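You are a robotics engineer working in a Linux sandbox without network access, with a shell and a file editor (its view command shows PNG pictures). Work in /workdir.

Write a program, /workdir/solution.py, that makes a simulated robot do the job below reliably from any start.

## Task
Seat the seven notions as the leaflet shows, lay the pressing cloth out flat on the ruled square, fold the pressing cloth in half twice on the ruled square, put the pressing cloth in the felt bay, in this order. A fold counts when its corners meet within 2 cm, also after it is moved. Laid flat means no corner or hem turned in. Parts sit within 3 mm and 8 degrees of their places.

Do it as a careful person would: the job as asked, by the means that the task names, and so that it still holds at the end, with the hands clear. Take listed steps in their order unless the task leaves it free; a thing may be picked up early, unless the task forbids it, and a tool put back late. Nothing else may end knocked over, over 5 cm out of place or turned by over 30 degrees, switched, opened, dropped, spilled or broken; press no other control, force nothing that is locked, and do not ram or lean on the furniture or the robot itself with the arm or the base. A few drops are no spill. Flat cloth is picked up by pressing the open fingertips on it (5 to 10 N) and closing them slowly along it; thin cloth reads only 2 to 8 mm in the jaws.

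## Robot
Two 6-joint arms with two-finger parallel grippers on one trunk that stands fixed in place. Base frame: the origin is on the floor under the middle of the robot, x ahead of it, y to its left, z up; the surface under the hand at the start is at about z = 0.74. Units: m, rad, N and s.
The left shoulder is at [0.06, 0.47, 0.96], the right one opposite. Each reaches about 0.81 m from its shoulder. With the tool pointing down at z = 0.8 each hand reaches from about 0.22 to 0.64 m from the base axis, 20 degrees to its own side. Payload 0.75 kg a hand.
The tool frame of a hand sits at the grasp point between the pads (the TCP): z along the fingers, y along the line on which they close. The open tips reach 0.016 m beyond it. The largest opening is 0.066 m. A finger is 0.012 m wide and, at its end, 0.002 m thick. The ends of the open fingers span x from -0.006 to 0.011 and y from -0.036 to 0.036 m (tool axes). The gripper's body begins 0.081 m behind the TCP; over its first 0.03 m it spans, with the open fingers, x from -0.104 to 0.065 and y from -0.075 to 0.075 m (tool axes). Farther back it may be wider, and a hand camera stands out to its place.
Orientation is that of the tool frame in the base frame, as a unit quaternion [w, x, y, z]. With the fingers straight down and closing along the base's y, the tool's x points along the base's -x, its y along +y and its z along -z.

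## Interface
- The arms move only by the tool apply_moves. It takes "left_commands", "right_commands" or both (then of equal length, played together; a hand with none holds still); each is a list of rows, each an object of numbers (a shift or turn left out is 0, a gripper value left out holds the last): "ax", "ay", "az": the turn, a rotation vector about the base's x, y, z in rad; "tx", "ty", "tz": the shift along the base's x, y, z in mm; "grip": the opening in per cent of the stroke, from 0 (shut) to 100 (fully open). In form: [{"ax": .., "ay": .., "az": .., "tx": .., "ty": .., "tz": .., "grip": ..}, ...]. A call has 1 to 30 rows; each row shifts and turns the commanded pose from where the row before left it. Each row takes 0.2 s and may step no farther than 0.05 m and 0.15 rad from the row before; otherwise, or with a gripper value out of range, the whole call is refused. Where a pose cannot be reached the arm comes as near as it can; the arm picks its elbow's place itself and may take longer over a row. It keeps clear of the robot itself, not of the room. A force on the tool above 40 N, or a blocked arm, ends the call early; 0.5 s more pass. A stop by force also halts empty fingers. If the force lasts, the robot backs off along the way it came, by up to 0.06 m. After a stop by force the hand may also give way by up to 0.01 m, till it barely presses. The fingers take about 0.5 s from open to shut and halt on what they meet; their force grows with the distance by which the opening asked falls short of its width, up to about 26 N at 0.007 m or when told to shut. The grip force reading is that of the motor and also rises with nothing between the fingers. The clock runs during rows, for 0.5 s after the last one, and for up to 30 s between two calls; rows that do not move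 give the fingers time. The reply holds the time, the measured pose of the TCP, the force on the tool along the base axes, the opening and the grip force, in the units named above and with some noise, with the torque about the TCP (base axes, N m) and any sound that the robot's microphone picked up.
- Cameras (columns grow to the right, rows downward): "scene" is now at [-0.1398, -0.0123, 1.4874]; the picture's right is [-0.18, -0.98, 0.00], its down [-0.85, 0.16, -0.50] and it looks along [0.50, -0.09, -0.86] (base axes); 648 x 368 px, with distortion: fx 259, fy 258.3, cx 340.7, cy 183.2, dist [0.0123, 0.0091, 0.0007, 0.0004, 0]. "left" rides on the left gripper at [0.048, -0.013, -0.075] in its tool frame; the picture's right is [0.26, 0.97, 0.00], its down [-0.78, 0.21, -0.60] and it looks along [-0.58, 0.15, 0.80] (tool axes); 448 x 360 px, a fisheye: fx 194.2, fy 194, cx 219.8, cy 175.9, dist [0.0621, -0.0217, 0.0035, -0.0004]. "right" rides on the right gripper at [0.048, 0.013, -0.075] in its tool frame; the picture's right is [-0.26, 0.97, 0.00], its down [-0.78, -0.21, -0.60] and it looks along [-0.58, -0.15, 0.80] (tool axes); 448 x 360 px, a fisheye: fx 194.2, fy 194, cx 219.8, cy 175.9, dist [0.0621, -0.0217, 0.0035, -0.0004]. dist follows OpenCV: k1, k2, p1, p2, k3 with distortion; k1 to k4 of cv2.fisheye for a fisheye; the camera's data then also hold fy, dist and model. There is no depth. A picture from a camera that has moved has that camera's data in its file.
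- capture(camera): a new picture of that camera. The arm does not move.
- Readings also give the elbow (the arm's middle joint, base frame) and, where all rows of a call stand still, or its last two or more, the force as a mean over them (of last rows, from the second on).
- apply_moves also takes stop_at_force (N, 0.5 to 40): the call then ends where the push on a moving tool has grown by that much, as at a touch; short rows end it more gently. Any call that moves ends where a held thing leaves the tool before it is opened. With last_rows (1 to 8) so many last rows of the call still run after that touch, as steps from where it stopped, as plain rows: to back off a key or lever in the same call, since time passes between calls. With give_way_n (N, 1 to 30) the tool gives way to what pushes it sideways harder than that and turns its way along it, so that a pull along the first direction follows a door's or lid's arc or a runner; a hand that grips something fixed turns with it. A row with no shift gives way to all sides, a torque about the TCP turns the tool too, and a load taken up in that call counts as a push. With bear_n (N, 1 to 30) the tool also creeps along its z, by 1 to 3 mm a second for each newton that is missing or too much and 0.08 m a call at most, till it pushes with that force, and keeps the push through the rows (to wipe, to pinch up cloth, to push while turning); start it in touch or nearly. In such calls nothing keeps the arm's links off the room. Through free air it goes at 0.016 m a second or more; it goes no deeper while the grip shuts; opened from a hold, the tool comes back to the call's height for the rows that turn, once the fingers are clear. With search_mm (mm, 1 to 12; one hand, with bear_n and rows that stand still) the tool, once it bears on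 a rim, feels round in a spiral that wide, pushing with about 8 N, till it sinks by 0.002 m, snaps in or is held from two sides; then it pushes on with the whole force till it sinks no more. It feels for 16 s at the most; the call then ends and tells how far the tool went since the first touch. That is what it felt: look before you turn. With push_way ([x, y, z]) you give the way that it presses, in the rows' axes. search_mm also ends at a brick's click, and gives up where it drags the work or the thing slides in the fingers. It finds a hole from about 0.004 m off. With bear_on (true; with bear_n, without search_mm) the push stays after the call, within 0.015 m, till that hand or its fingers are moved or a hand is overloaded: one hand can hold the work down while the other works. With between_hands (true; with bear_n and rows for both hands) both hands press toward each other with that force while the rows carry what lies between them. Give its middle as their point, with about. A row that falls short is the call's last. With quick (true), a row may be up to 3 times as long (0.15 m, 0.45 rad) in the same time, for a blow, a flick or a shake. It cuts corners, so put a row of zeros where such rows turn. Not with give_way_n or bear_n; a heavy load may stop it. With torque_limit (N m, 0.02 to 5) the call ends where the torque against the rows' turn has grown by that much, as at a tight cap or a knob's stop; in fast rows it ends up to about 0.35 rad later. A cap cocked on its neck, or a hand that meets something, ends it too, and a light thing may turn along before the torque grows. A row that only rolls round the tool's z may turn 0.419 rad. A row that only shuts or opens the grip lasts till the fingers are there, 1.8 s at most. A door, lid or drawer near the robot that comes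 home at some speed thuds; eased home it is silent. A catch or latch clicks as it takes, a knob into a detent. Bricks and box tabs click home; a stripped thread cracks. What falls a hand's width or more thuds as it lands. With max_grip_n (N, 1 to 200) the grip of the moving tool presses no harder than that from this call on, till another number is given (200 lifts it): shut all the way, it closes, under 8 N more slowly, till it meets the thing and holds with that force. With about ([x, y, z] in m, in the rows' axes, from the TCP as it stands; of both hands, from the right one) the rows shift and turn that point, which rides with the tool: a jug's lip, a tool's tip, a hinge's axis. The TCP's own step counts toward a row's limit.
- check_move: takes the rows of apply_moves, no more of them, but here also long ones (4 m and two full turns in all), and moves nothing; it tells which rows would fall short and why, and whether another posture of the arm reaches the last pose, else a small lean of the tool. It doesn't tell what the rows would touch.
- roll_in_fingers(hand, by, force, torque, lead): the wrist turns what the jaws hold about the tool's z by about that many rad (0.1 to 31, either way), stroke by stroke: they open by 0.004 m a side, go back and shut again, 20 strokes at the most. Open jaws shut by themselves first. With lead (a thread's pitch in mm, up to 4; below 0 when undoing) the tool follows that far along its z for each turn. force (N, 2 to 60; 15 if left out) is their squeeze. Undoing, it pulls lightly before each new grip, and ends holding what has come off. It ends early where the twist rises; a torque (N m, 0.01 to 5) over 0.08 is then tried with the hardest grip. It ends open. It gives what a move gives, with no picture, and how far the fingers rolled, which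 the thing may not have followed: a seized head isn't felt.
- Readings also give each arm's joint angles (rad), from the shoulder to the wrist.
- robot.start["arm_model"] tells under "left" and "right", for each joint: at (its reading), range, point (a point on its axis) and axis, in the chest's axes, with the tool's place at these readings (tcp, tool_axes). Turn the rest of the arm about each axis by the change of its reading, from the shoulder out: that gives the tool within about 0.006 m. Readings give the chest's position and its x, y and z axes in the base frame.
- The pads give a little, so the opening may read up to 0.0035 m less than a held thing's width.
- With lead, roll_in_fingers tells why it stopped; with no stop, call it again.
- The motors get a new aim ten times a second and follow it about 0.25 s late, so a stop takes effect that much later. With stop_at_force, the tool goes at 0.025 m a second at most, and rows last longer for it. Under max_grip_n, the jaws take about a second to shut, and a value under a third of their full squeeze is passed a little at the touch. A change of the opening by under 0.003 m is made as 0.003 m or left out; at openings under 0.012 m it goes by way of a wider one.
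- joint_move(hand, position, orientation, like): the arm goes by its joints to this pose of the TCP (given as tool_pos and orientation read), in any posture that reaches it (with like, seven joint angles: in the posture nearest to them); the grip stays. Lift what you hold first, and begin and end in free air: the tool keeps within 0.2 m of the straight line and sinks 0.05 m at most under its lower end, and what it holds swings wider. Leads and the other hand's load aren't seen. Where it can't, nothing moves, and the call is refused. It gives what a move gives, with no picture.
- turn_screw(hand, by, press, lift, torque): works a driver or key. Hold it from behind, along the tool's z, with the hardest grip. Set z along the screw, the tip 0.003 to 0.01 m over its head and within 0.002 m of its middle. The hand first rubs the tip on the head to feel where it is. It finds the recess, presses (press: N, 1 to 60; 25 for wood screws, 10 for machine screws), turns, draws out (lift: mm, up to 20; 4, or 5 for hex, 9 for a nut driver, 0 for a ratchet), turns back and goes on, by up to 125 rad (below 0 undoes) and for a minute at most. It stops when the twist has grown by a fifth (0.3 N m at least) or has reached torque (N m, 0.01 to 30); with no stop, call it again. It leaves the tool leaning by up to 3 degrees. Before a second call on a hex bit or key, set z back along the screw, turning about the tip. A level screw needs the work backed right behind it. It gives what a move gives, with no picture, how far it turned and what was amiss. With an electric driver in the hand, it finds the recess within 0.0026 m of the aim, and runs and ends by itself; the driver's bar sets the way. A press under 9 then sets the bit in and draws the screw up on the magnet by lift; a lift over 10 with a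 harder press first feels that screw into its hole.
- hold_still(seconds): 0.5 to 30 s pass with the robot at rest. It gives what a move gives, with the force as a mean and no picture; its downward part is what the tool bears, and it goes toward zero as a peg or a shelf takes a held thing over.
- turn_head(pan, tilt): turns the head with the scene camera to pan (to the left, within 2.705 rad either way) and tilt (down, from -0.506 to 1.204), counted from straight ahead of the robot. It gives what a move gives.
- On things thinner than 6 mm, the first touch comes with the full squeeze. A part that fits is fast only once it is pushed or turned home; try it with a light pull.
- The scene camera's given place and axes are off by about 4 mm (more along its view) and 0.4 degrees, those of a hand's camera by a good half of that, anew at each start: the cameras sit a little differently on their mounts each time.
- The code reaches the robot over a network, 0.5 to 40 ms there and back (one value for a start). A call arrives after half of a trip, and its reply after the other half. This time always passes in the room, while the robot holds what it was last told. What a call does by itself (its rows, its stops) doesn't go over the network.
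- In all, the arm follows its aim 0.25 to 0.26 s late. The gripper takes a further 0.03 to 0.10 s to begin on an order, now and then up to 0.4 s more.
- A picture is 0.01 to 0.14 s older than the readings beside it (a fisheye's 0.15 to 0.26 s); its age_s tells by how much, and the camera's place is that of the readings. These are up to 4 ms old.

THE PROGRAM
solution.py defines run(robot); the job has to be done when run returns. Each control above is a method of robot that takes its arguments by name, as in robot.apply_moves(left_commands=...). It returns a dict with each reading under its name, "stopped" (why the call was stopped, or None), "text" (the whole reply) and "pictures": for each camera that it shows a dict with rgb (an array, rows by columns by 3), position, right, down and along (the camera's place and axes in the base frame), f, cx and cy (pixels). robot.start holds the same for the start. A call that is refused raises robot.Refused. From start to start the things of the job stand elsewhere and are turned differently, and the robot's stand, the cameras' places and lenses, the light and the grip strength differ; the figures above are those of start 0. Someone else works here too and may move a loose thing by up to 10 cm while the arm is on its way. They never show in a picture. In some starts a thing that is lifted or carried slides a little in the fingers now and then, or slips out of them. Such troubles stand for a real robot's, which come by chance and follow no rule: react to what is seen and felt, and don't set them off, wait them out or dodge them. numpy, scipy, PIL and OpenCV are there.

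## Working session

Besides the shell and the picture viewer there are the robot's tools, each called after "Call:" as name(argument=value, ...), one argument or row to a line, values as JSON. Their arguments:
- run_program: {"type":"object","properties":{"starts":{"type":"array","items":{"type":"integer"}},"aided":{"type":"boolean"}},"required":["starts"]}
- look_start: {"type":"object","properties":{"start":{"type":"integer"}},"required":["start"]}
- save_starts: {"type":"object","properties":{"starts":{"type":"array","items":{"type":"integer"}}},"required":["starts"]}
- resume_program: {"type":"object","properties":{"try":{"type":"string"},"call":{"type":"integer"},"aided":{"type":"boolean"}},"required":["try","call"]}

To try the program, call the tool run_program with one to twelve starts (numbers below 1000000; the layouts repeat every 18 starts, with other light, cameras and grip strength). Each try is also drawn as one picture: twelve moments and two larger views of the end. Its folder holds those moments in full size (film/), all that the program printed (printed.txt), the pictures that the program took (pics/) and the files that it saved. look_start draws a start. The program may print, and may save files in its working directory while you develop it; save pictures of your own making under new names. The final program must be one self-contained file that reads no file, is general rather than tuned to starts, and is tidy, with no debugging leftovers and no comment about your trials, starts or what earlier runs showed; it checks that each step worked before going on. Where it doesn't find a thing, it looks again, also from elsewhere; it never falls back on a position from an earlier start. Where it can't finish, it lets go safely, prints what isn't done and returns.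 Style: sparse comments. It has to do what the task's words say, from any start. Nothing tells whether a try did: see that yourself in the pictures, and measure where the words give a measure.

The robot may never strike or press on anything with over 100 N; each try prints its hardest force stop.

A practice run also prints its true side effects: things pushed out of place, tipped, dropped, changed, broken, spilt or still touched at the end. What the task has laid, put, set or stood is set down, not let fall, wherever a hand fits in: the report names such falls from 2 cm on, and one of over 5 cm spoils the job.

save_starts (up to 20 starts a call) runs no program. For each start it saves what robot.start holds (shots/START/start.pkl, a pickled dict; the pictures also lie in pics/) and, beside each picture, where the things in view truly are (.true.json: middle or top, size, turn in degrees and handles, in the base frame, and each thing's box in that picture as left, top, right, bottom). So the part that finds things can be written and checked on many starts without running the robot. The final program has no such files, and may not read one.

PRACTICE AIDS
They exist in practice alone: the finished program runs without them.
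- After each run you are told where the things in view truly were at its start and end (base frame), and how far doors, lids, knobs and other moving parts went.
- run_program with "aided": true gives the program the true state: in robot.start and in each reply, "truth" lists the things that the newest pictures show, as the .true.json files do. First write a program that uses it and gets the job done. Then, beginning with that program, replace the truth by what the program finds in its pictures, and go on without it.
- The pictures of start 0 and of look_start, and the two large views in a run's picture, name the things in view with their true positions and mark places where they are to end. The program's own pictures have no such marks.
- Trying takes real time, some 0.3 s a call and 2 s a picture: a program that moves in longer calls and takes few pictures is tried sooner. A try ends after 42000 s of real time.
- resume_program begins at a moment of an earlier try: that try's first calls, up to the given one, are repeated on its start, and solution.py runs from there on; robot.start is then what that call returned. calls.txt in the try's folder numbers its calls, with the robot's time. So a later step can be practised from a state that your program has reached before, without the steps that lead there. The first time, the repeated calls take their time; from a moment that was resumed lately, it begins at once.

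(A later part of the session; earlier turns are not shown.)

Call:
resume_program(
  try="131_start3",
  call=635,
  aided=true,
)

```text
start 3: the program ran to its end; ended at 1057 s after 47 calls; force stops 0; side effects: visit cloth is still touched; picture: runs/136_start3/film.png
truly, at the start (base frame, m): blue cotton reel middle [0.334, 0.115, 0.764], turned -46.0 degrees; red cotton reel middle [0.315, 0.236, 0.764], turned -20.0 degrees; black cotton reel middle [0.345, 0.179, 0.764], turned -22.0 degrees; tailors thimble middle [0.392, 0.263, 0.755], turned -48.0 degrees; round tape measure middle [0.455, 0.065, 0.751], turned -150.0 degrees; little pincushion middle [0.266, 0.125, 0.763], turned 104.0 degrees; chalk pen middle [0.252, 0.062, 0.776], turned -48.0 degrees; pressing cloth middle [0.52, 0.241, 0.756], its own corners [[0.473, 0.346, 0.741], [0.46, 0.2, 0.74], [0.578, 0.187, 0.741], [0.589, 0.336, 0.741]], 30% lying open; ruled square top [0.4, -0.18, 0.74], turned -90.0 degrees; felt bay top [0.475, -0.515, 0.748], turned -90.0 degrees; pink notions tray middle [0.312, 0.165, 0.746], turned -90.0 degrees; leaflet middle [0.701, -0.163, 0.873], turned -93.0 degrees; wooden fitting tray middle [0.41, -0.515, 0.758], turned -90.0 degrees
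truly, at the end (base frame, m): blue cotton reel middle [0.321, -0.426, 0.768], turned 120.0 degrees; red cotton reel middle [0.321, -0.486, 0.768], turned -150.0 degrees; black cotton reel middle [0.321, -0.545, 0.768], turned -144.0 degrees; tailors thimble middle [0.32, -0.606, 0.759], turned 168.0 degrees; round tape measure middle [0.262, -0.435, 0.759], turned -90.0 degrees; little pincushion middle [0.262, -0.52, 0.767], turned 28.0 degrees; chalk pen middle [0.262, -0.601, 0.78], turned -138.0 degrees; pressing cloth middle [0.409, -0.138, 0.742], its own corners [[0.559, -0.213, 0.743], [0.559, -0.208, 0.741], [0.27, -0.207, 0.743], [0.287, -0.206, 0.758]], 50% lying open; ruled square top [0.4, -0.18, 0.74], turned -90.0 degrees; pink notions tray middle [0.31, 0.159, 0.746], turned -91.0 degrees; wooden fitting tray middle [0.409, -0.515, 0.758], turned -90.0 degrees; leaflet middle [0.701, -0.163, 0.873], turned -93.0 degrees
state at 1008.3 1008.5
22 arched [[159, -33, 3], [159, -28, 1], [-126, -21, 5], [-119, -25, 8]] top z 19 [42.5, 36.0]
28 in [[159, -33, 3], [159, -28, 1], [-127, -11, 1], [-117, -19, 10]] top z 22 [42.5, 35.7]
36 released [[159, -33, 2], [159, -28, 1], [-125, -12, 4], [-116, -22, 11]] top z 20 [61.9, 35.7]
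43 shut [[159, -33, 3], [159, -28, 1], [-129, -27, 3], [-113, -26, 18]] top z 18 [61.9, 1.7]
[-105, -13, 10]
```

```bash
cd /workdir && python3 hw.py 136_start3 held
```

```text
(no output)
```

View /workdir/view/a.png

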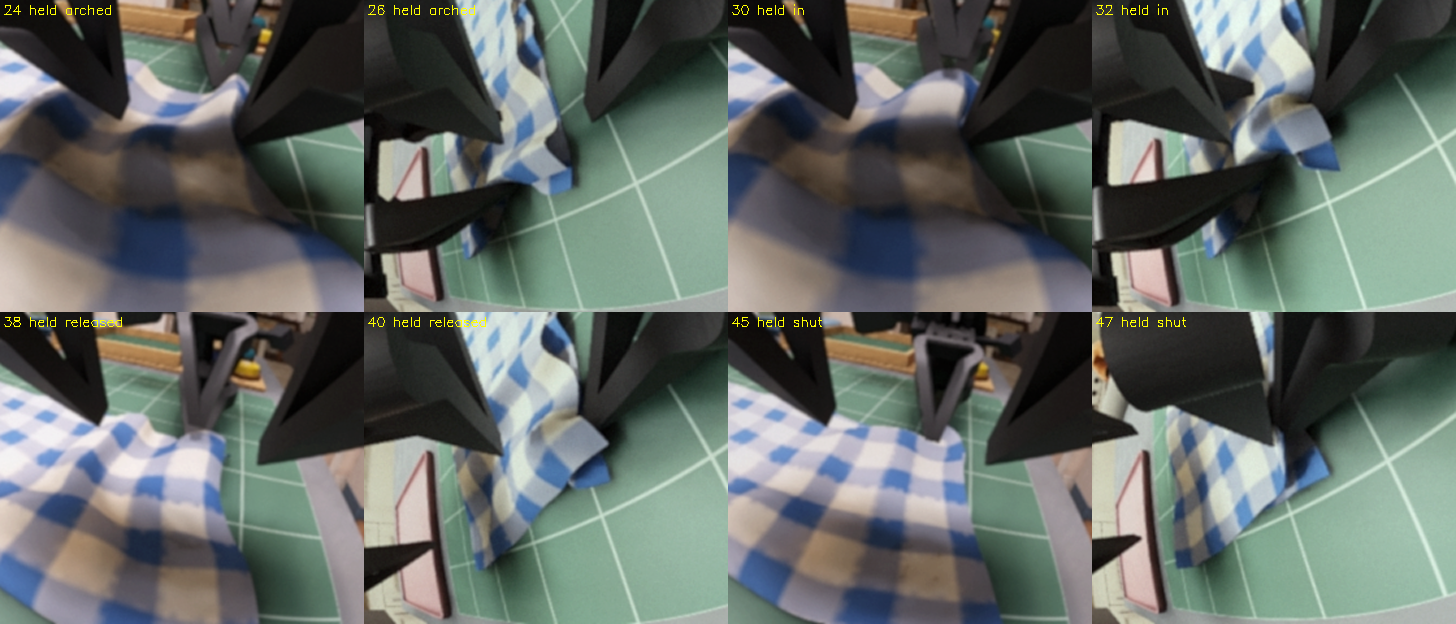

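```bash
cd /workdir && grep -n "class Plan" -A28 src/a_geometry.py && python3 - <<'E'
s=open('src/d_cloth_sight.py').read()
s=s.replace('''    def blue_side(self, way):''','''    def shift_since(self, earlier, p):
        """How far the cloth that lay round p on the earlier map has moved."""
        centre = self.plan.index(p)
        patch, field = (np.dstack([cv2.getRectSubPix(np.float32(layer * cloth.mask), (size, size), tuple(map(float, centre)))
                                   for layer in (cloth.cover, cloth.blue)]) for cloth, size in ((earlier, 55), (self, 99)))
        best = cv2.minMaxLoc(cv2.matchTemplate(field, patch, cv2.TM_SQDIFF))[2]
        return self.plan.point(centre + best - 22) - self.plan.point(centre)

    def blue_side(self, way):''')
open('src/d_cloth_sight.py','w').write(s)
s=open('src/h_fold.py').read()
s=s.replace("""        self.holds = {arm: at_height(tip_of(arm), TABLE) - near[arm] for arm in rig.arms}
        return rig.move(at(depth, 0.03, 0.0), 0.008) and all(map(holds_cloth, rig.arms))
""","""        return all(map(holds_cloth, rig.arms))

    def landing(self, near, far):
        \"\"\"Draws the strip taut, which tells where it is held, and gives the points at which the fingertips must land.\"\"\"
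        rig, ahead = self.rig, self.ahead
        before, pulled, ends = ClothMap(rig.scene(), rig.mat, free=rig.free), {}, {}
        for arm, way in self.inward.items():
            tip = at_height(tip_of(arm), TABLE + 0.009)
            pulled[arm] = self.leaning(arm, tip - ahead * min((tip - near[arm]) @ ahead - 0.008, tip[0] - 0.27), 0.9)
        rig.move(pulled, 0.004)
        rig.pause()
        after = ClothMap(rig.scene(), rig.mat, free=rig.free)
        for arm, way in self.inward.items():
            tip, shift = at_height(tip_of(arm), TABLE), after.shift_since(before, far[arm] + 0.03 * (way - ahead))
            hem = after.hem_near(tip + 0.06 * ahead - 0.015 * way, way)
            depth = 0.015 if hem is None else np.clip((tip - hem) @ way, 0.008, 0.024)
            ends[arm] = far[arm] + shift + depth * way - ahead * ((tip - near[arm] - shift) @ ahead)
        return ends
""")
s=s.replace("""    def turn_onto(self, far):""","""    def turn_onto(self, ends):""")
s=s.replace("""        ends = {arm: far[arm] + hold - self.ahead * (2 * hold @ self.ahead + 0.004) for arm, hold in self.holds.items()}
""","")
s=s.replace("UP * (0.03 * (1 - t) + 0.08 * np.sin(page))","UP * (0.012 * (1 - t) + 0.088 * np.sin(page))")
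s=s.replace("1.0 - 0.05 * t + 0.2 * np.sin(page), 0,","0.92 + 0.03 * t + 0.24 * np.sin(page), 0,")
s=s.replace("""    near = {arm: p + 0.015 * ahead + 0.004 * page.inward[arm] for arm, p in near.items()}
    near[rig.right] += np.clip(loose_corner(rig, near[rig.right], ahead, 0.007) - near[rig.right], -0.005, 0.005)
    return page.take(near) and page.turn_onto(far)""","""    arched = {arm: p + 0.015 * ahead + 0.004 * page.inward[arm] for arm, p in near.items()}
    return page.take(arched) and page.turn_onto(page.landing(near, far))""")
open('src/h_fold.py','w').write(s)
s=open('e66.py').read()
s=s.replace("def body(robot):","""_landing=Page.landing
def landing(s,near,far):
    e=_landing(s,near,far); brief('pulled'); print('      tips',[mm(tip_of(x)) for x in RIG.arms],'near',[mm(p)[:2] for p in near.values()],'far',[mm(p)[:2] for p in far.values()],'ends',[mm(p)[:2] for p in e.values()]); return e
Page.landing=landing
def body(robot):""")
open('e66.py','w').write(s)
E
./p.sh e66.py 131 'Q=dict(first=4,last=6)'
```

```text
179:class Plan:
180-    """A level raster seen from above: rows run along x, columns along y."""
181-
182-    def __init__(self, xs, ys, cell, z=TABLE):
183-        self.origin, self.cell, self.z = np.array([xs[0], ys[0]]), cell, z
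184-        x, y = np.meshgrid(np.arange(xs[0], xs[1], cell), np.arange(ys[0], ys[1], cell), indexing="ij")
185-        self.points = np.stack([x, y, np.full_like(x, z)], -1)
186-
187-    def draw(self, view, image=None):
188-        return sample(view.rgb if image is None else image, view.project(self.points))
189-
190-    def index(self, points):
191-        return ((np.asarray(points)[..., :2] - self.origin) / self.cell)[..., ::-1]
192-
193-    def point(self, index):
194-        xy = np.asarray(index, float)[..., ::-1] * self.cell + self.origin
195-        return np.concatenate([xy, np.full(xy.shape[:-1] + (1,), self.z)], -1)
196-
197-
198-def segment(a, b, count):
199-    a, b = np.array(a, float), np.array(b, float)
200-    points = a + (b - a) * ((np.arange(count) + 0.5) / count)[:, None]
201-    return points, np.tile(unit(b - a), (count, 1))
202-
203-
204-def circle(centre, radius, count):
205-    angles = (np.arange(count) + 0.5) * 2 * np.pi / count
206-    return np.array(centre, float) + radius * heading(angles), heading(angles + np.pi / 2)
207-
```

Call:
resume_program(
  try="131_start3",
  call=635,
  aided=true,
)

```text
start 3: the program ran to its end; ended at 1167 s after 99 calls; force stops 0; side effects: none; picture: runs/137_start3/film.png
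truly, at the start (base frame, m): blue cotton reel middle [0.334, 0.115, 0.764], turned -46.0 degrees; red cotton reel middle [0.315, 0.236, 0.764], turned -20.0 degrees; black cotton reel middle [0.345, 0.179, 0.764], turned -22.0 degrees; tailors thimble middle [0.392, 0.263, 0.755], turned -48.0 degrees; round tape measure middle [0.455, 0.065, 0.751], turned -150.0 degrees; little pincushion middle [0.266, 0.125, 0.763], turned 104.0 degrees; chalk pen middle [0.252, 0.062, 0.776], turned -48.0 degrees; pressing cloth middle [0.52, 0.241, 0.756], its own corners [[0.473, 0.346, 0.741], [0.46, 0.2, 0.74], [0.578, 0.187, 0.741], [0.589, 0.336, 0.741]], 30% lying open; ruled square top [0.4, -0.18, 0.74], turned -90.0 degrees; felt bay top [0.475, -0.515, 0.748], turned -90.0 degrees; pink notions tray middle [0.312, 0.165, 0.746], turned -90.0 degrees; leaflet middle [0.701, -0.163, 0.873], turned -93.0 degrees; wooden fitting tray middle [0.41, -0.515, 0.758], turned -90.0 degrees
truly, at the end (base frame, m): blue cotton reel middle [0.321, -0.426, 0.768], turned 120.0 degrees; red cotton reel middle [0.321, -0.486, 0.768], turned -150.0 degrees; black cotton reel middle [0.321, -0.545, 0.768], turned -144.0 degrees; tailors thimble middle [0.32, -0.606, 0.759], turned 168.0 degrees; round tape measure middle [0.262, -0.435, 0.759], turned -90.0 degrees; little pincushion middle [0.262, -0.52, 0.767], turned 28.0 degrees; chalk pen middle [0.262, -0.601, 0.78], turned -138.0 degrees; pressing cloth middle [0.483, -0.135, 0.745], its own corners [[0.564, -0.166, 0.76], [0.575, -0.167, 0.741], [0.563, -0.158, 0.771], [0.561, -0.162, 0.769]], 25% lying open; ruled square top [0.4, -0.18, 0.74], turned -90.0 degrees; felt bay top [0.474, -0.515, 0.748], turned -90.0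 degrees; wooden fitting tray middle [0.409, -0.515, 0.758], turned -90.0 degrees; pink notions tray middle [0.302, 0.171, 0.746], turned -93.0 degrees
state at 1008.3 1008.5
4 turned [[161, -32, 2], [160, -27, 1], [-134, -32, 1], [-134, -33, 2]] top z 11 [0.0, 0.0]
gaps {'01': (5, 5), '23': (1, 1)}
   open 0.51 area 0.502 [([-151, 118], 11), ([-134, -29], -1), ([162, -27], -1), ([151, 116], 0)]
== call 4 t 1009.5 turned
7 loose_corner [-136, -32]
18 pinch_edge (True, [0.0235, 0.0235])
22 raise_end [[167, -32, 3], [166, -28, 1], [-117, -28, 1], [-120, -25, 2]] top z 14 [43.9, 44.2]
      tips [[-97, 107, 49], [-85, -16, 57]] True
26 loose_corner [166, -30]
    36 settled False [[-115, 124, 2], [-100, -37, 3]]
    41 settled True [[-114, 95, 5], [-99, -9, 3]]
44 take [[167, -32, 3], [166, -28, 1], [-125, -22, 15], [-127, -28, 18]] top z 35 [2.0, 2.0]
      tips [[-117, 91, 18], [-104, -8, 10]] True
49 pulled [[148, -42, 3], [147, -37, 1], [-147, -21, 14], [-150, -26, 18]] top z 29 [2.0, 2.0]
      tips [[-135, 93, 12], [-126, -7, 9]] near [[-151, 118], [-136, -32]] far [[151, 116], [166, -30]] ends [[108, 94], [118, -15]]
    53 settled False [[107, 83, 16], [118, -9, 11]]
61 fold2 [[151, -39, 2], [150, -35, 1], [138, -22, 16], [139, -29, 16]] top z 20 [16.0, 15.6]
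gaps {'01': (4, 4), '02': (21, 26), '03': (16, 21), '12': (18, 23), '13': (13, 20), '23': (7, 7)}
   open 0.27 area 0.256 [([-16, 102], 6), ([7, -44], 1), ([149, -33], -2), ([139, 118], 8)]
== call 61 t 1103.5 fold2
74 taut [[169, -45, 2], [165, -41, 1], [159, -33, 14], [158, -36, 13]] top z 19 [0.0, 0.0]
gaps {'01': (6, 6), '02': (16, 20), '03': (14, 18), '12': (10, 16), '13': (9, 15), '23': (3, 3)}
   open 0.25 area 0.248 [([-1, 94], 8), ([26, -46], 0), ([172, -46], -2), ([143, 101], -2)]
== call 74 t 1133.3 taut
89 pinch_edge (True, [0.0, 0.0031])
not stowed
95 release_cloth None
99 end [[164, 14, 20], [175, 13, 1], [163, 22, 31], [161, 18, 29]] top z 31 [0.0, 0.0]
gaps {'01': (11, 22), '02': (8, 14), '03': (5, 10), '12': (15, 34), '13': (15, 32), '23': (4, 5)}
   open 0.25 area 0.262 [([-27, 69], 10), ([68, -56], 2), ([184, 24], 7), ([106, 139], -2)]
== call 99 t 1166.8 end
```

```bash
cd /workdir && cat hw.py zs.py | head -30; python3 - <<'E'
import pickle
L=pickle.load(open('runs/137_start3/log.pkl','rb'))[0]
print([(d['call'],d['tag']) for d in L][-12:])
E
python3 - <<'E'
import sys; sys.path.insert(0,'/workdir')
import pickle,cv2,numpy as np
L=pickle.load(open('/workdir/runs/137_start3/log.pkl','rb'))[0]
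ims=[cv2.imdecode(np.frombuffer(d['jpg'],np.uint8),1)[...,::-1] for d in L if d['fisheye'] and d['call']>78]
cv2.imwrite('/workdir/view/a.png',np.hstack(ims))
E
```

```text
from dev import *
V=[v for r in sys.argv[1].split(',') for v in views(r) if v.fisheye and v.tag.startswith(tuple(sys.argv[2].split(',')))]
if len(sys.argv)>3: V=eval('V['+sys.argv[3]+']')
show('a',montage([label(big(upright(v)[120:,90:370],1.3),f'{v.call} {v.tag}') for v in V],4,1.0))
from dev import *
# zoomed scene views: zs.py RUNS [slice] [cols]
V=[v for r in sys.argv[1].split(',') for v in views(r) if not v.fisheye and not v.tag.startswith('scene')]
if len(sys.argv)>2: V=eval('V['+sys.argv[2]+']')
ims=[]
for v in V:
    t=v.truth['pressing cloth']; off=v.mat.p-v.truth['ruled square']['top']
    uv=v.project(np.array(t['own_corners'])+off); c=((uv.max(0)+uv.min(0))/2).astype(int); r=int(max(60,np.ptp(uv,axis=0).max()/2+15))
    o=np.maximum(c-r,0); S=460/(2*r); im=big(v.rgb[o[1]:o[1]+2*r,o[0]:o[0]+2*r],S)
    dots(im,uv-o,S,r=2.5)
    ims.append(label(im,f'{v.call} {v.tag} {t["lies_open"]}'))
show('a',montage(ims,int(sys.argv[3]) if len(sys.argv)>3 else 4,1.0))
[(48, 'scene landing<landing'), (49, 'pulled'), (60, 'scene survey<tell'), (61, 'fold2'), (73, 'scene survey<tell'), (74, 'taut'), (78, 'R clear_look<look_at_tray'), (81, 'R look_down<stow'), (84, 'R pinch_edge<g'), (92, 'held'), (98, 'scene survey<tell'), (99, 'end')]
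```

View /workdir/view/a.png

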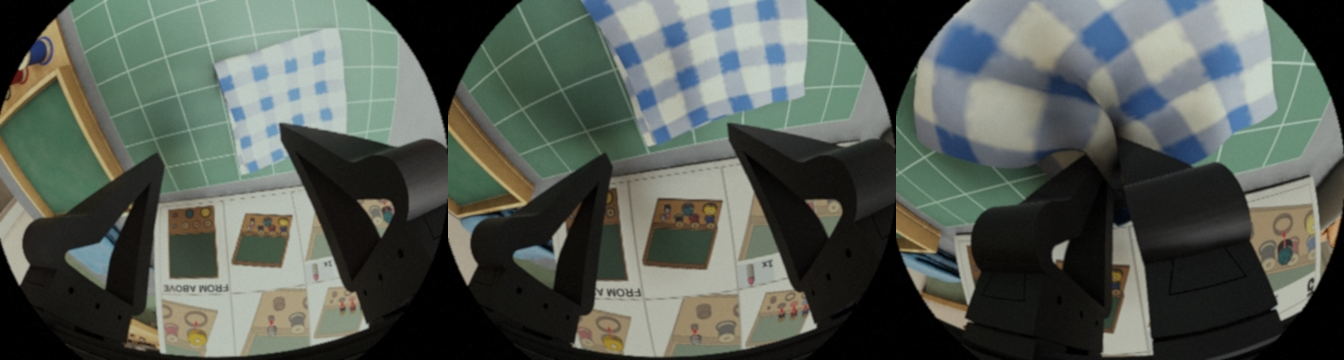

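```bash
cd /workdir && python3 - <<'E'
s=open('src/h_fold.py').read()
s=s.replace('''def pinch_edge(rig, spots, bite, opening, shut, lean, load):''','''def pinch_edge(rig, spots, bite, shut, lean, load, thickness):''')
s=s.replace('''        return touching(at_height(p, TABLE) + inward * (bite + 0.004 * (1 - width / opening) - width / 2), yaw, lean)

    poses = {arm: at(arm, opening) for arm in spots}''','''        p = at_height(p, TABLE + thickness / 2) + inward * (bite + 0.004 * (1 - width / OPENING) - width / 2)
        tilt = turn(np.cross(inward, UP) * thickness / max(width, 0.02))
        return Pose(p - tilt @ p, tilt) * touching(p, yaw, lean)

    poses = {arm: at(arm, OPENING) for arm in spots}''')
s=s.replace('''    widths = np.linspace(opening, shut, int((opening - shut) / 0.004) + 1)[1:]
    return press(rig, poses, dict.fromkeys(spots, opening), load)''','''    widths = np.linspace(OPENING, shut, int((OPENING - shut) / 0.004) + 1)[1:]
    return press(rig, poses, dict.fromkeys(spots, OPENING), load)''')
s=s.replace("0.057, OPENING, self.ARCH, 0.55, 7.0)","0.057, self.ARCH, 0.55, 7.0, TWO_LAYERS)")
s=s.replace("0.061, OPENING, 0.0, 0.25, 8.0)","0.061, 0.0, 0.25, 8.0, FOUR_LAYERS)")
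s="TWO_LAYERS = 0.002\nFOUR_LAYERS = 0.0035\n\n\n"+s
open('src/h_fold.py','w').write(s)
E
./p.sh e66.py 137 'Q=dict(first=6,last=6)'
```

```text
(no output)
```

Call:
resume_program(
  try="137_start3",
  call=709,
  aided=true,
)

```text
start 3: the program ran to its end; ended at 1183 s after 31 calls; force stops 0; side effects: none; picture: runs/138_start3/film.png
truly, at the start (base frame, m): blue cotton reel middle [0.334, 0.115, 0.764], turned -46.0 degrees; red cotton reel middle [0.315, 0.236, 0.764], turned -20.0 degrees; black cotton reel middle [0.345, 0.179, 0.764], turned -22.0 degrees; tailors thimble middle [0.392, 0.263, 0.755], turned -48.0 degrees; round tape measure middle [0.455, 0.065, 0.751], turned -150.0 degrees; little pincushion middle [0.266, 0.125, 0.763], turned 104.0 degrees; chalk pen middle [0.252, 0.062, 0.776], turned -48.0 degrees; pressing cloth middle [0.52, 0.241, 0.756], its own corners [[0.473, 0.346, 0.741], [0.46, 0.2, 0.74], [0.578, 0.187, 0.741], [0.589, 0.336, 0.741]], 30% lying open; ruled square top [0.4, -0.18, 0.74], turned -90.0 degrees; felt bay top [0.475, -0.515, 0.748], turned -90.0 degrees; pink notions tray middle [0.312, 0.165, 0.746], turned -90.0 degrees; leaflet middle [0.701, -0.163, 0.873], turned -93.0 degrees; wooden fitting tray middle [0.41, -0.515, 0.758], turned -90.0 degrees
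truly, at the end (base frame, m): blue cotton reel middle [0.321, -0.426, 0.768], turned 120.0 degrees; red cotton reel middle [0.321, -0.486, 0.768], turned -150.0 degrees; black cotton reel middle [0.321, -0.545, 0.768], turned -144.0 degrees; tailors thimble middle [0.32, -0.606, 0.759], turned 168.0 degrees; round tape measure middle [0.262, -0.435, 0.759], turned -90.0 degrees; little pincushion middle [0.262, -0.52, 0.767], turned 28.0 degrees; chalk pen middle [0.262, -0.601, 0.78], turned -138.0 degrees; pressing cloth middle [0.462, -0.533, 0.754], its own corners [[0.542, -0.589, 0.749], [0.538, -0.59, 0.749], [0.537, -0.587, 0.756], [0.538, -0.588, 0.753]], 24% lying open; ruled square top [0.4, -0.18, 0.74], turned -90.0 degrees; felt bay top [0.474, -0.515, 0.748], turned -90.0 degrees; wooden fitting tray middle [0.409, -0.515, 0.758], turned -90.0 degrees; pink notions tray middle [0.302, 0.171, 0.746], turned -93.0 degrees
state at 1133.3 1133.4
5 taut [[169, -45, 2], [165, -41, 1], [159, -33, 14], [158, -36, 13]] top z 19 [0.0, 0.0]
gaps {'01': (6, 6), '02': (16, 20), '03': (14, 18), '12': (10, 16), '13': (9, 15), '23': (3, 3)}
   open 0.25 area 0.247 [([-1, 94], 7), ([26, -46], 0), ([171, -45], -1), ([143, 101], -1)]
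== call 5 t 1136.1 taut
20 pinch_edge (True, [0.0, 0.0048])
31 end [[142, -409, 9], [138, -410, 9], [137, -407, 16], [138, -408, 13]] top z 35 [0.0, 45.2]
gaps {'01': (4, 4), '02': (5, 9), '03': (4, 6), '12': (3, 8), '13': (2, 4), '23': (1, 3)}
   open 0.24 area 0.0 None
== call 31 t 1182.9 end
```

```bash
cd /workdir && ls runs/138_start3 runs/138_start3/film; python3 - <<'E'
import cv2
im=cv2.imread('/workdir/runs/138_start3/film.png'); print(im.shape); h=im.shape[0]; cv2.imwrite('/workdir/view/a.png',im[int(h*0.58):])
E
```

```text
runs/138_start3:
calls.txt
film
film.png
log.pkl
log.txt
pics
printed.txt
solution.py

runs/138_start3/film:
00_1008s.png
01_1062s.png
02_1118s.png
03_1118s.png
04_1133s.png
05_1133s.png
06_1136s.png
07_1136s.png
08_1183s.png
09_1183s.png
10_1183s.png
11_1183s.png
(1000, 1280, 3)
```

View /workdir/view/a.png

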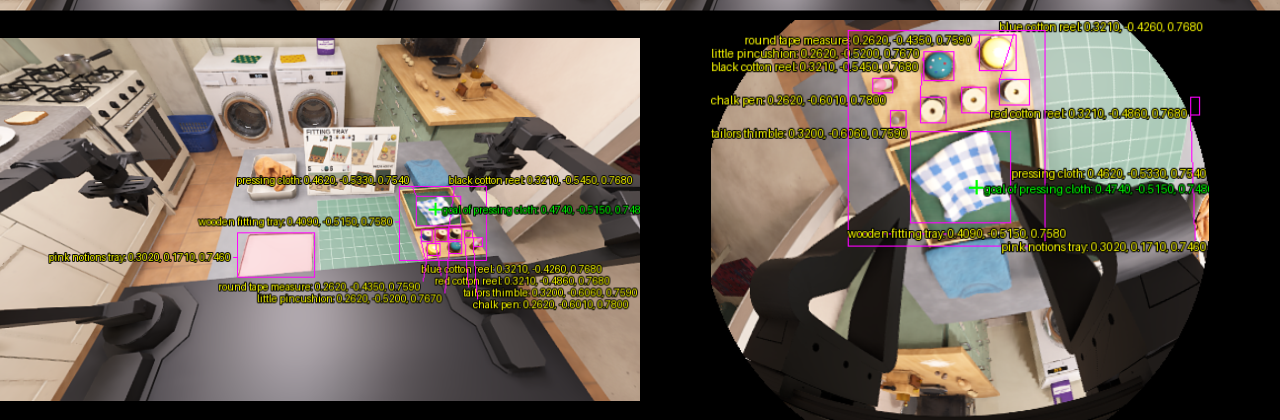

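```bash
cd /workdir && sed -n 1,95p src/f_notions.py && grep -n "BAY\b\|^BOARD\|^TRAY" src/*.py | head && sed -n 1,22p src/a_geometry.py
```

```text
OVERHEAD = 0.835
PITCHES = (0, -0.15, 0.15, -0.3, 0.3, -0.45, 0.45, -0.6)
# Places and yaws from the middle of the ruled square.
LOOKOUTS = {"left": [(-0.07, 0.32, 0.2, -0.2), (-0.07, 0.44, 0.2, -0.2), (0.02, 0.27, 0.2, -0.3), (-0.12, 0.44, 0.16, -1.5),
                     (-0.12, 0.32, 0.16, -1.3), (-0.08, 0.17, 0.2, -0.6), (0.04, 0.24, 0.16, -0.3), (-0.12, 0.26, 0.16, 0.9),
                     (0.0, 0.46, 0.17, 0.0)],
            "right": [(-0.08, -0.3, 0.19, 0.0), (-0.1, -0.25, 0.2, -0.5), (-0.08, -0.38, 0.2, 0.5), (-0.02, -0.3, 0.24, 0.0),
                      (-0.12, -0.2, 0.17, 1.4), (-0.08, -0.1, 0.2, 0.3), (-0.08, 0.03, 0.2, 0.6), (0.03, -0.08, 0.2, 0.4)]}


def tray_solids(tray, notions):
    """The tray's walls and the things that stand on its board."""
    x, y = BAY_SIZE / 2
    walls = [([-x - 0.007, -y - 0.007], [-x, y + 0.007]), ([x, -y - 0.007], [x + 0.007, y + 0.007]),
             ([-x, -y - 0.007], [x, -y]), ([-x, y], [x, y + 0.007])]
    solids = [Solid(tray, BAY + np.r_[low, -BOARD], BAY + np.r_[high, 0.028]) for low, high in walls]
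    for notion in notions:
        empty = (notion.radius + 0.005 if notion.ringed else 0.006, notion.entry)
        solids.append(post(tray(notion.seat), *((notion.radius + 0.003, notion.height) if notion.seated else empty)))
    return solids


def loose(notions):
    return [notion for notion in notions if not notion.seated and notion.pose is not None]


def obstacles(rig, notions, but):
    others = [notion for notion in notions if notion is not but]
    return surroundings(rig) + [notion.solid() for notion in loose(others)] + tray_solids(rig.tray, others)


def clear_look(rig, arm):
    view = look_on_mat(rig, arm)
    view.clear = in_clear(view)
    return view


def rise_to(arm, z):
    return arm.pose.shifted(UP * max(0, z - tip_of(arm)[2]))


def lookouts(rig, arm, near=None):
    """Takes the hand to its lookouts one by one, those first that are near a given place."""
    rig.make_way(arm)
    poses = [arm.over(rig.mat([x, y, z]), yaw) for x, y, z, yaw in LOOKOUTS[arm.name]]
    for pose in poses if near is None else sorted(poses, key=lambda pose: length((pose.p - near)[:2])):
        rig.go(arm, [rise_to(arm, OVERHEAD), pose], within=0.02)
        yield


def floor_plan(rig):
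    """Where loose notions may stand."""
    plan = Plan((0.18, rig.mat.p[0] + 0.2), rig.mat.p[1] + np.array([-0.52, 0.62]), 0.0015, TABLE + 0.003)
    plan.points[(np.abs(rig.tray.local(plan.points)[..., :2]) < [0.18, 0.125]).all(-1), 2] = rig.tray.p[2]
    plan.points[(np.abs(rig.mat.local(plan.points)[..., :2]) < [0.18, 0.17]).all(-1) & (plan.points[..., 2] < TABLE + BOARD), 2] = TABLE
    return plan


def identify(notions, views, plan):
    """Places those notions anew that were not known or whose old place these views show; False if some are missing."""
    sought = [notion for notion in notions if not notion.seated and (notion.pose is None or any(map(notion.in_sight, views)))]
    taken = [notion for notion in notions if notion not in sought]

    def place(notion, colour, least):
        poses = [pose for rating, pose in sightings(notion, views, plan, 30)
                 if rating * 0.5 ** sum(length(pose.p - p) < 0.015 for p in notion.missed_at) > least
                 and all(length((pose.p - other.pose.p)[:2]) > 0.8 * (other.radius + notion.radius) for other in taken)
                 and (not notion.thread or thread_colour(views, pose.p) == colour)]
        notion.pose = poses[0] if poses else None
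        taken.extend([notion] * bool(poses))

    for notion in sorted(sought, key=lambda notion: -notion.radius):
        place(notion, notion.thread, 0.21 if len(views) < 8 else 0.12)
    reels = [notion for notion in sought if notion.thread and notion.pose is None]
    if len(reels) == 1 and len(views) > 4:
        place(reels[0], None, 0.35)
    return len(taken) == len(notions)


def find_notions(rig, notions, near=None):
    """Looks from more and more places while loose notions are missing."""
    views, plan = [], floor_plan(rig)
    for arm in rig.arms[::-1 if near is not None and near[1] < rig.mat.p[1] + 0.18 else 1]:
        rig.let_go([arm], OPENING, 1)
        for _ in lookouts(rig, arm, near):
            views.append(clear_look(rig, arm))
            if len(views) >= 2 + (near is None) and identify(notions, views, plan):
                return


def spot(notion, view, within=0.02):
    """The notion's pose if the view shows it standing about where it was."""
    x, y, z = notion.pose.p
    plan = Plan((x - 0.04 - within, x + 0.04 + within), (y - 0.04 - within, y + 0.04 + within), 0.001, z)
    for _, pose in sightings(notion, [view], plan, 3):
src/e_tray_sight.py:1:BOARD = 0.008
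src/e_tray_sight.py:70:TRAY_MARKS = [((-0.088, y), Turned((19, 0), (19, 0.2))) for y in (0.09, 0.03, -0.03)] + [
src/e_tray_sight.py:73:TRAY_EDGE = np.array([[-0.052, 0.125, 0], [-0.18, 0.125, 0], [-0.18, -0.125, 0], [-0.052, -0.125, 0]])
src/e_tray_sight.py:74:TRAY_LINES = joined([segment(a, b, 20) for a, b in zip(TRAY_EDGE, TRAY_EDGE[1:])] + [circle([-0.147, -0.085, 0.022], 0.0088, 20)])
src/e_tray_sight.py:75:BAY = np.array([0.065, 0.0, 0.0])
src/e_tray_sight.py:94:        bay = (np.abs((local - BAY)[..., :2]) - BAY_SIZE / 2).max(-1)
src/f_notions.py:16:    solids = [Solid(tray, BAY + np.r_[low, -BOARD], BAY + np.r_[high, 0.028]) for low, high in walls]
src/h_fold.py:274:        return Pose(rig.tray(BAY + [0.022, y, z]) - R @ [0, 0, TIP], R)
"""Seats the notions in the fitting tray, then spreads, folds and stows the pressing cloth."""
import copy
import itertools

import cv2
import numpy as np
from scipy import ndimage, optimize
from scipy.spatial.transform import Rotation

TABLE = 0.74
UP = np.array([0.0, 0.0, 1.0])
DOWN = np.diag([-1.0, 1.0, -1.0])


class Failed(Exception):
    pass


def unit(v):
    v = np.asarray(v, float)
    return v / (np.linalg.norm(v, axis=-1, keepdims=True) + 1e-12)
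```

```bash
cd /workdir && sed -n 96,135p src/f_notions.py && sed -n 76,126p src/e_tray_sight.py
```

```text
        if length(pose.p - notion.pose.p) < within:
            return pose
    fits = [notion.fit(view, view.clear, notion.pose.shifted(UP * z), [0.003, 0.003, 0.002, 0, 0, 0], [8, 5, 3, 2]) for z in (0, -0.005, 0.005)]
    return next((fit.pose for fit in fits if fit.shown > 0.7 and fit.share > 0.65), None)


def holding(hold, foot, yaw):
    """The hand's pose that stands what it holds at this place."""
    return Pose(foot, turn(UP * yaw)) * hold.inverse()


def ways(arm, hold, foot, width, solids):
    """The yaws at which the hand fits in at this place, each after its cost, the easiest first."""
    options = []
    for swing in np.radians(np.arange(-150, 151, 10)):
        pose = holding(hold, foot, arm.outward(foot) + swing)
        room = clearance(pose, width, solids) if arm.reaches(pose) else 0
        if room > 0:
            options.append((0.1 * swing ** 2 + 3 * max(0, 1 - room / 0.012) ** 2, arm.outward(foot) + swing))
    return sorted(options)


def plan_pick(arm, notion, goal, solids, twist=None):
    """The easiest hold and yaw for taking the notion so that it can be stood at the goal, turned by the twist."""
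    options = []
    for pitch in PITCHES:
        R = tool_axes(0.0, [pitch, 0])
        hold = Pose(UP * notion.waist - R @ [0, 0, TIP - (notion.waist - notion.tips) / np.cos(pitch)], R).inverse()
        puts = ways(arm, hold, goal, 2 * notion.radius + 0.01, solids)
        takes = ways(arm, hold, notion.pose.p, 2 * notion.radius + 0.014, solids) if puts else []
        options += [(a + b + 3 * abs(pitch), hold, take) for (a, take), (b, put) in itertools.product(takes, puts)
                    if twist is None or abs(wrap(put - take - twist)) < 0.09]
        if any(cost < 0.3 + 3 * abs(pitch) for cost, _, _ in options):
            break
    return min(options, key=lambda option: option[0])[1:] if options else None


def holds(arm, notion):
    return 1.45 * notion.radius - 0.002 < arm.width < 2 * notion.radius + 0.003

BAY_SIZE = np.array([0.216, 0.236])


def search_tray(view, clear):
    """The place where the wooden board and the felt bay fit the picture best."""
    plan = Plan((0.05, 0.9), (-0.85, 0.0), 0.003, TABLE + BOARD)
    r, g, b = np.moveaxis(plan.draw(view, blur(view.rgb, 0.6)), -1, 0)
    seen, level = plan.draw(view, clear), (r + g + b) / 3 + 10
    wood = (soft_step((np.minimum(r, 1.15 * g) - b) / level - 0.15, 0.05) * (r > 0.97 * g) * (1.6 * g > r) - 0.5) * seen
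    felt = (soft_step((g - r) / level - 0.3, 0.05) * (g > b) - 0.5) * seen
    stencil = Plan((-0.24, 0.241), (-0.24, 0.241), plan.cell, 0)
    best = (0, None)
    for yaw in np.radians(np.arange(-30, 31, 2)):
        local = flat_pose(0, 0, yaw, 0).local(stencil.points)
        board = (np.abs(local[..., :2] - [-0.115, 0]) - [0.065, 0.125]).max(-1)
        board = np.where(board < 0, 1, -1.0 * (board < 0.03) * (local[..., 0] < -0.05))
        for centre, shape in TRAY_MARKS[:3]:
            board[length(local[..., :2] - centre) < shape.radius] = -2
        bay = (np.abs((local - BAY)[..., :2]) - BAY_SIZE / 2).max(-1)
        bay = np.where(bay < 0, 0.3, -0.3 * (bay < 0.03))
        rating = sum(cv2.filter2D(a.astype(np.float32), -1, k.astype(np.float32), borderType=0) for a, k in ((wood, board), (felt, bay)))
        _, top, _, place = cv2.minMaxLoc(rating)
        if top > best[0]:
            best = (top, flat_pose(*plan.point(place)[:2], yaw, plan.z))
    return best[1]


def fit_tray(view, clear, tray, spans):
    """The tray's pose as this camera has it, if its seats and edges match."""
    response = edges(view, clear, True)
    curve = joined([shape.outline(tray * flat_pose(*centre, 0, 0), view.pose.p) for centre, shape in TRAY_MARKS]
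                   + [(tray(TRAY_LINES[0]), TRAY_LINES[1] @ tray.R.T)])
    fit = fit_outline(view, curve, tray * flat_pose(-0.11, 0, 0, 0), response, [0.01, 0.01, 0.003, 0.01, 0.01, 0.05], spans, 0.05)
    fit.pose = fit.change * tray
    shown = (sample(clear, view.project(fit.change(curve[0]))) > 0.5).sum()
    fit.near = (np.abs(fit.miss) < 0.6 + 0.0009 * view.focal[0] / length(curve[0] - view.pose.p)).sum()
    fit.sure, fit.shown = fit.near > max(40, 0.5 * shown), shown
    return fit


def see_tray(view, tray, hidden=()):
    """Looks for the tray where it was, then anywhere; None if it is not seen."""
    clear = in_clear(view, hidden)
    fit = None if tray is None else fit_tray(view, clear, tray, [5, 3, 2, 2])
    if fit is None or not fit.sure:
        guess = search_tray(view, clear)
        if guess is None:
            return None
        fits = [fit_tray(view, clear, guess.shifted(shift), [8, 5, 3, 2]) for shift in lattice(*[[-0.006, 0, 0.006]] * 2, [0])]
        fit = fit_tray(view, clear, max(fits, key=lambda fit: fit.near).pose, [2, 2])
    return fit.pose if fit.sure else None
```

```bash
cd /workdir && python3 - <<'E'
s=open('src/h_fold.py').read()
s=s.replace('''def first_fold(rig):
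    whole = survey(rig)
    corners = whole.sheet()
''','''def first_fold(rig, whole):
    corners = whole.sheet()
''')
s=s.replace('''def turn_strip(rig, corners):
    """Turns the once folded cloth a quarter turn under two fingertips, so that its fold lies on the left."""
''','''def turn_strip(rig, cloth):
    """Turns the once folded cloth a quarter turn under two fingertips, so that its fold lies on the left."""
    corners = cloth.sheet()
''')
s=s.replace("np.interp(width, [0.02, OPENING], [0.9, self.LEANS[arm.name]])","np.interp(width, [0.01, OPENING], [self.SHUT_LEAN, self.LEANS[arm.name]])")
s=s.replace('''    FROM_END = 0.021
''','''    SHUT_LEAN = 0.82
    FROM_END = 0.021
''')
s=s.replace("def landing(self, near, far):","def landing(self, before, near, far):")
s=s.replace("before, pulled, ends = ClothMap(rig.scene(), rig.mat, free=rig.free), {}, {}","pulled, ends = {}, {}")
s=s.replace("tip[0] - 0.27), 0.9)","tip[0] - 0.27), self.SHUT_LEAN)")
s=s.replace("np.clip((tip - hem) @ way, 0.008, 0.024)","np.clip((tip - hem) @ way - 0.004, 0.01, 0.02)")
s=s.replace("0.92 + 0.03 * t + 0.24 * np.sin(page), 0,","self.SHUT_LEAN + 0.13 * t + 0.3 * np.sin(page), 0,")
s=s.replace("tip_of(rig.right)) + 0.007","tip_of(rig.right)) + 0.004").replace("(0.65, 0.35), (0.018, 0.013)","(0.85, 0.15), (0.018, 0.013)")
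a=s.index("def second_fold"); 
s=s[:a]+'''def second_fold(rig, cloth):
    corners = cloth.sheet()
    ahead = lengthwise(corners)
    page = Page(rig, ahead)
    far = {rig.left: at_height(corners[3].p, TABLE), rig.right: loose_corner(rig, corners[2].p, -ahead)}
    near = {rig.left: at_height(corners[0].p, TABLE), rig.right: loose_corner(rig, corners[1].p, ahead)}
    arched = {arm: p + 0.015 * ahead + 0.004 * page.inward[arm] for arm, p in near.items()}
    return page.raise_end(near) and page.take(arched) and page.turn_onto(page.landing(cloth, near, far))


def draw_taut(rig, cloth):
    """Holds the folded cloth down at its closed corner and strokes the layers toward the loose one."""
    closed, loose = (at_height(corner.p, TABLE + 0.002) for corner in cloth.sheet()[::2])
    way = unit(loose - closed)
    done = (put_finger(rig, rig.left, closed + 0.03 * way, 7.0) and put_finger(rig, rig.right, loose - 0.065 * way, 2.0)
            and stroke(rig, rig.right, [loose - 0.065 * way, loose - 0.015 * way], 2.0, 0.004))
    lift(rig, *rig.arms)
    return done


def take_folded(rig, cloth):
    """Pinches up all four layers of the loose side, near their corners."""
    arm, corners = rig.right, cloth.sheet()
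    ahead = unit(corners[2].p - corners[1].p)
    inward = np.cross(UP, ahead)
    hem = look_down(rig, corners[1].p + 0.09 * ahead, ahead).hem_near(corners[1].p + 0.095 * ahead, inward)
    if hem is None:
        return False
    pinch_edge(rig, {arm: (hem, inward, bearing(ahead))}, 0.061, 0.0, 0.25, 8.0, FOUR_LAYERS)
    rig.grip({arm: 0.0})
    route = [arm.pose.shifted(UP * 0.03), arm.pose.shifted(UP * 0.19 + 0.02 * inward - 0.03 * ahead)]
    return 0.004 < arm.width < 0.012 and rig.move({arm: route}, 0.012) and arm.width > 0.004


def lay_in_bay(rig):
    def at(y, z):
        R = tool_axes(bearing(rig.tray.R[:, 0]), [0.1, 0])
        return Pose(rig.tray(BAY + [0.03, y, z]) - R @ [0, 0, TIP], R)

    arm = rig.right
    rig.move({arm: [at(0.1, 0.2), at(0.1, 0.15)]}, 0.018)
    rig.pause(1.0)
    rig.move({arm: [at(0.1 - 0.128 * t, z) for t, z in ((0.3, 0.118), (0.5, 0.098), (0.7, 0.065), (0.88, 0.03), (1, 0.008))]}, 0.01)
    rig.let_go([arm], 0.045, 5)
    lift(rig, arm, by=0.08)
'''
open('src/h_fold.py','w').write(s)

s=open('src/g_cloth.py').read()
s=s.replace('''    """The corners of the spread cloth once none is turned in; None if brushing does not get it flat."""''','''    """The spread cloth once no corner is turned in; None if brushing does not get it flat."""''')
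s=s.replace("return corners if cloth.area > 0.93","return cloth if cloth.area > 0.93")
s=s.replace('''def bring_onto_mat(rig, middle, within):''','''def fetch_from_tray(rig, checks):
    """Pinches the cloth up in the bay and lays it on the ruled square."""
    arm, local = rig.right, rig.tray.local(checks) - BAY
    spot = rig.tray(at_height(local[np.argmin(length(local))], 0) + BAY)
    pose = pinch_pose(arm, spot, 0.0, 0.05, surroundings(rig), 1.5)
    if pose is None:
        raise Failed("the cloth lies where the fingers do not fit in")
    hover(rig, {arm: pose})
    if pinch(rig, {arm: pose}, 0.05):
        rig.move({arm: [arm.over(p) for p in (spot + UP * 0.32, rig.mat([-0.02, 0.1, 0.32]), rig.mat([-0.02, -0.08, 0.03]))]}, 0.018)
    release_cloth(rig, [arm])


def bring_onto_mat(rig, middle, within):''')
s=s.replace('''        if checks is not None:
            local = rig.mat.local(checks)[:, :2]''','''        if checks is not None and rig.tray.local(checks.mean(0))[1] < 0.125:
            fetch_from_tray(rig, checks)
        elif checks is not None:
            local = rig.mat.local(checks)[:, :2]''')
open('src/g_cloth.py','w').write(s)
s=open('src/d_cloth_sight.py').read()
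s=s.replace("np.array([-0.5, 0.7]), 0.003","np.array([-0.56, 0.7]), 0.003")
open('src/d_cloth_sight.py','w').write(s)
s=open('src/a_geometry.py').read()
s=s.replace("from scipy import ndimage, optimize","from scipy import ndimage")
open('src/a_geometry.py','w').write(s)

open('src/i_job.py','w').write('''def lying_as(rig, across, along):
    """The cloth if it lies as a rectangle with these parts of its width across and along the ruled square."""
    cloth = survey(rig)
    corners = cloth.sheet()
    if corners is None or not 0.88 < cloth.area / (across * along * CLOTH ** 2) < 1.1:
        return None
    return cloth if np.abs(sides_of(corners) - CLOTH * np.array([across, along] * 2)).max() < 0.028 else None


def put_down(rig):
    """Lowers whatever cloth the hands hold and lets go of it."""
    arms = [arm for arm in rig.arms if arm.width < 0.014]
    low = {arm: arm.pose.shifted(UP * (TABLE + 0.025 - tip_of(arm)[2])) for arm in arms if holds_cloth(arm)}
    low = {arm: pose for arm, pose in low.items() if pose.p[2] < arm.pose.p[2] and pose(hand_points(0))[:, 2].min() > TABLE + 0.015}
    if low:
        rig.move(low, 0.015)
    if arms:
        release_cloth(rig, arms)


def spread_and_fold(rig):
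    """One attempt; the twice folded cloth, or None if a step did not leave it as it should."""
    cloth = smooth(rig) if hang_and_lay(rig) else None
    for step, shape in ((first_fold, (1, 0.5)), (turn_strip, (0.5, 1)), (second_fold, (0.5, 0.5))):
        if cloth is None:
            return None
        if not step(rig, cloth):
            put_down(rig)
        cloth = lying_as(rig, *shape)
    return cloth


def stow(rig, cloth, notions):
    for _ in range(3):
        draw_taut(rig, cloth)
        find_tray(rig, notions)
        cloth = lying_as(rig, 0.5, 0.5)
        if cloth is None:
            return False
        if take_folded(rig, cloth):
            lay_in_bay(rig)
            find_tray(rig, notions)
            checks = find_checks(survey(rig).view, rig.mat)
            return checks is not None and (np.abs(rig.tray.local(checks) - BAY)[:, :2] < BAY_SIZE / 2).all()
        put_down(rig)
        cloth = survey(rig)
    return False


def run(robot):
    rig, left_to_do = Rig(robot), "seating the notions, folding the cloth and stowing it"
    try:
        rig.park(*rig.arms)
        calibrate_scene(rig)
        for arm in rig.arms[::-1]:
            rig.make_way(arm)
            calibrate_arm(rig, arm)
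        notions = seat_notions(rig)
        left_to_do = "folding the cloth and stowing it"
        make_room(rig, notions)
        for _ in range(10):
            cloth = spread_and_fold(rig)
            if cloth is not None and stow(rig, cloth, notions):
                return
        raise Failed("no attempt left the cloth folded in the bay")
    except (Failed, robot.Refused) as trouble:
        put_down(rig)
        rig.park(*rig.arms)
        print(f"Not done: {left_to_do} ({trouble}).")
''')

open('e70.py','w').write('''def corners_mm():
    return (1e3*(np.array(SPY.truth['pressing cloth']['own_corners'])-SPY.truth['ruled square']['top'])).round().astype(int)
def note(tag,ok=True):
    mark(RIG,tag)
    if 'pressing cloth' not in SPY.truth: BRIEF2.append(f"{SPY.n} {tag}{'' if ok else ' NO'}"); return
    T=corners_mm(); g=sorted(int(length(a-b)) for a,b in itertools.combinations(T,2) if length(a-b)<100); g=g[-1:] if len(g)>2 else g
    print('   ',T.tolist(),'top',round(1e3*(SPY.truth['pressing cloth']['top_z']-TABLE)),g)
    BRIEF2.append(f"{SPY.n} {tag}{'' if ok else ' NO'} {g or SPY.truth['pressing cloth']['lies_open']}")
def wrap_fn(name,f,cls=None):
    o=getattr(cls,name) if cls else globals()[name]
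    def g(*a,**k):
        r=o(*a,**k); f(r,*a); return r
    setattr(cls,name,g) if cls else globals().__setitem__(name,g)
LAST={}
def say(name,f=lambda r:r,cls=None): wrap_fn(name,lambda r,*a:print(SPY.n,name,None if r is None else f(r),[round(1e3*x.width,1) for x in RIG.arms]),cls)
def shape():
    c=LAST['cloth']; C=c.sheet(); LOG[-1]['tag']='state'; print('    area',round(c.area/0.09,3),C and [(mm(k.p)[:2],round(1e3*k.short)) for k in C])
wrap_fn('survey',lambda r,*a:LAST.update(cloth=r))
wrap_fn('lying_as',lambda r,rig,a,b:(note({(1,.5):'f1',(.5,1):'turn',(.5,.5):'f2'}.get((a,b),'whole'),r is not None),shape()))
wrap_fn('smooth',lambda r,*a:(note('flat',r is not None),shape()))
wrap_fn('hang_and_lay',lambda r,*a:r or note('hang',False))
wrap_fn('stow',lambda r,*a:note('stowed',r))
wrap_fn('make_room',lambda r,*a:note('seated'))
for n in 'sweep_out pinch_edge lay_out release_cloth shift_corner shift_cloth take_two_corners first_fold second_fold take_folded fetch_from_tray put_down'.split(): say(n)
say('loose_corner',lambda p:mm(p)[:2]); say('close_look',lambda c:(mm(c.p)[:2],round(1e3*c.short)))
say('choose_pair',lambda r:([(mm(c.p)[:2],c.blue,round(c.misfit,2)) for c in r[:2]],r[2]))
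say('landing',lambda e:([mm(tip_of(x)) for x in RIG.arms],[mm(p)[:2] for p in e.values()],'pressing cloth' in SPY.truth and corners_mm().tolist()),Page)
say('take',cls=Page); say('take',cls=Crease)
def body(robot):
    try: chain(robot)
    finally:
        if Q.get('brief'): BRIEF.append(' | '.join(BRIEF2))
def chain(robot):
    exec(Q.get('do',''),globals())
    if 'STATE' not in globals() and not Q.get('cloth'): return real_run(robot)
    global NOTIONS
    if Q.get('cloth'):
        rig,L,R=begin(robot); NOTIONS=the_notions(); find_tray(rig,NOTIONS); make_room(rig,NOTIONS)
    else: rig,L,R=resume(robot)
    S=Q.get('first',0); cloth=None
    if S:
        steps=[(first_fold,(1,.5)),(turn_strip,(.5,1)),(second_fold,(.5,.5))]
        cloth=smooth(rig) if S==1 else survey(rig)
        for step,sh in steps[max(S-2,0):Q.get('last',9)-1]:
            if cloth is None: break
            if not step(rig,cloth): put_down(rig)
            cloth=lying_as(rig,*sh)
        if Q.get('last',9)<5 or (cloth is not None and stow(rig,cloth,NOTIONS)): return
    for _ in range(Q.get('rounds',3 if S==0 else 0)):
        cloth=spread_and_fold(rig)
        if cloth is not None and stow(rig,cloth,NOTIONS): return
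''')
s=open('common.py').read()
s=s.replace("def run(robot): devrun(robot,body)","real_run=run\ndef run(robot): devrun(robot,body)")
open('common.py','w').write(s)
E
./p.sh e70.py 126 'Q=dict(first=0,rounds=2)'
```

```text
(no output)
```

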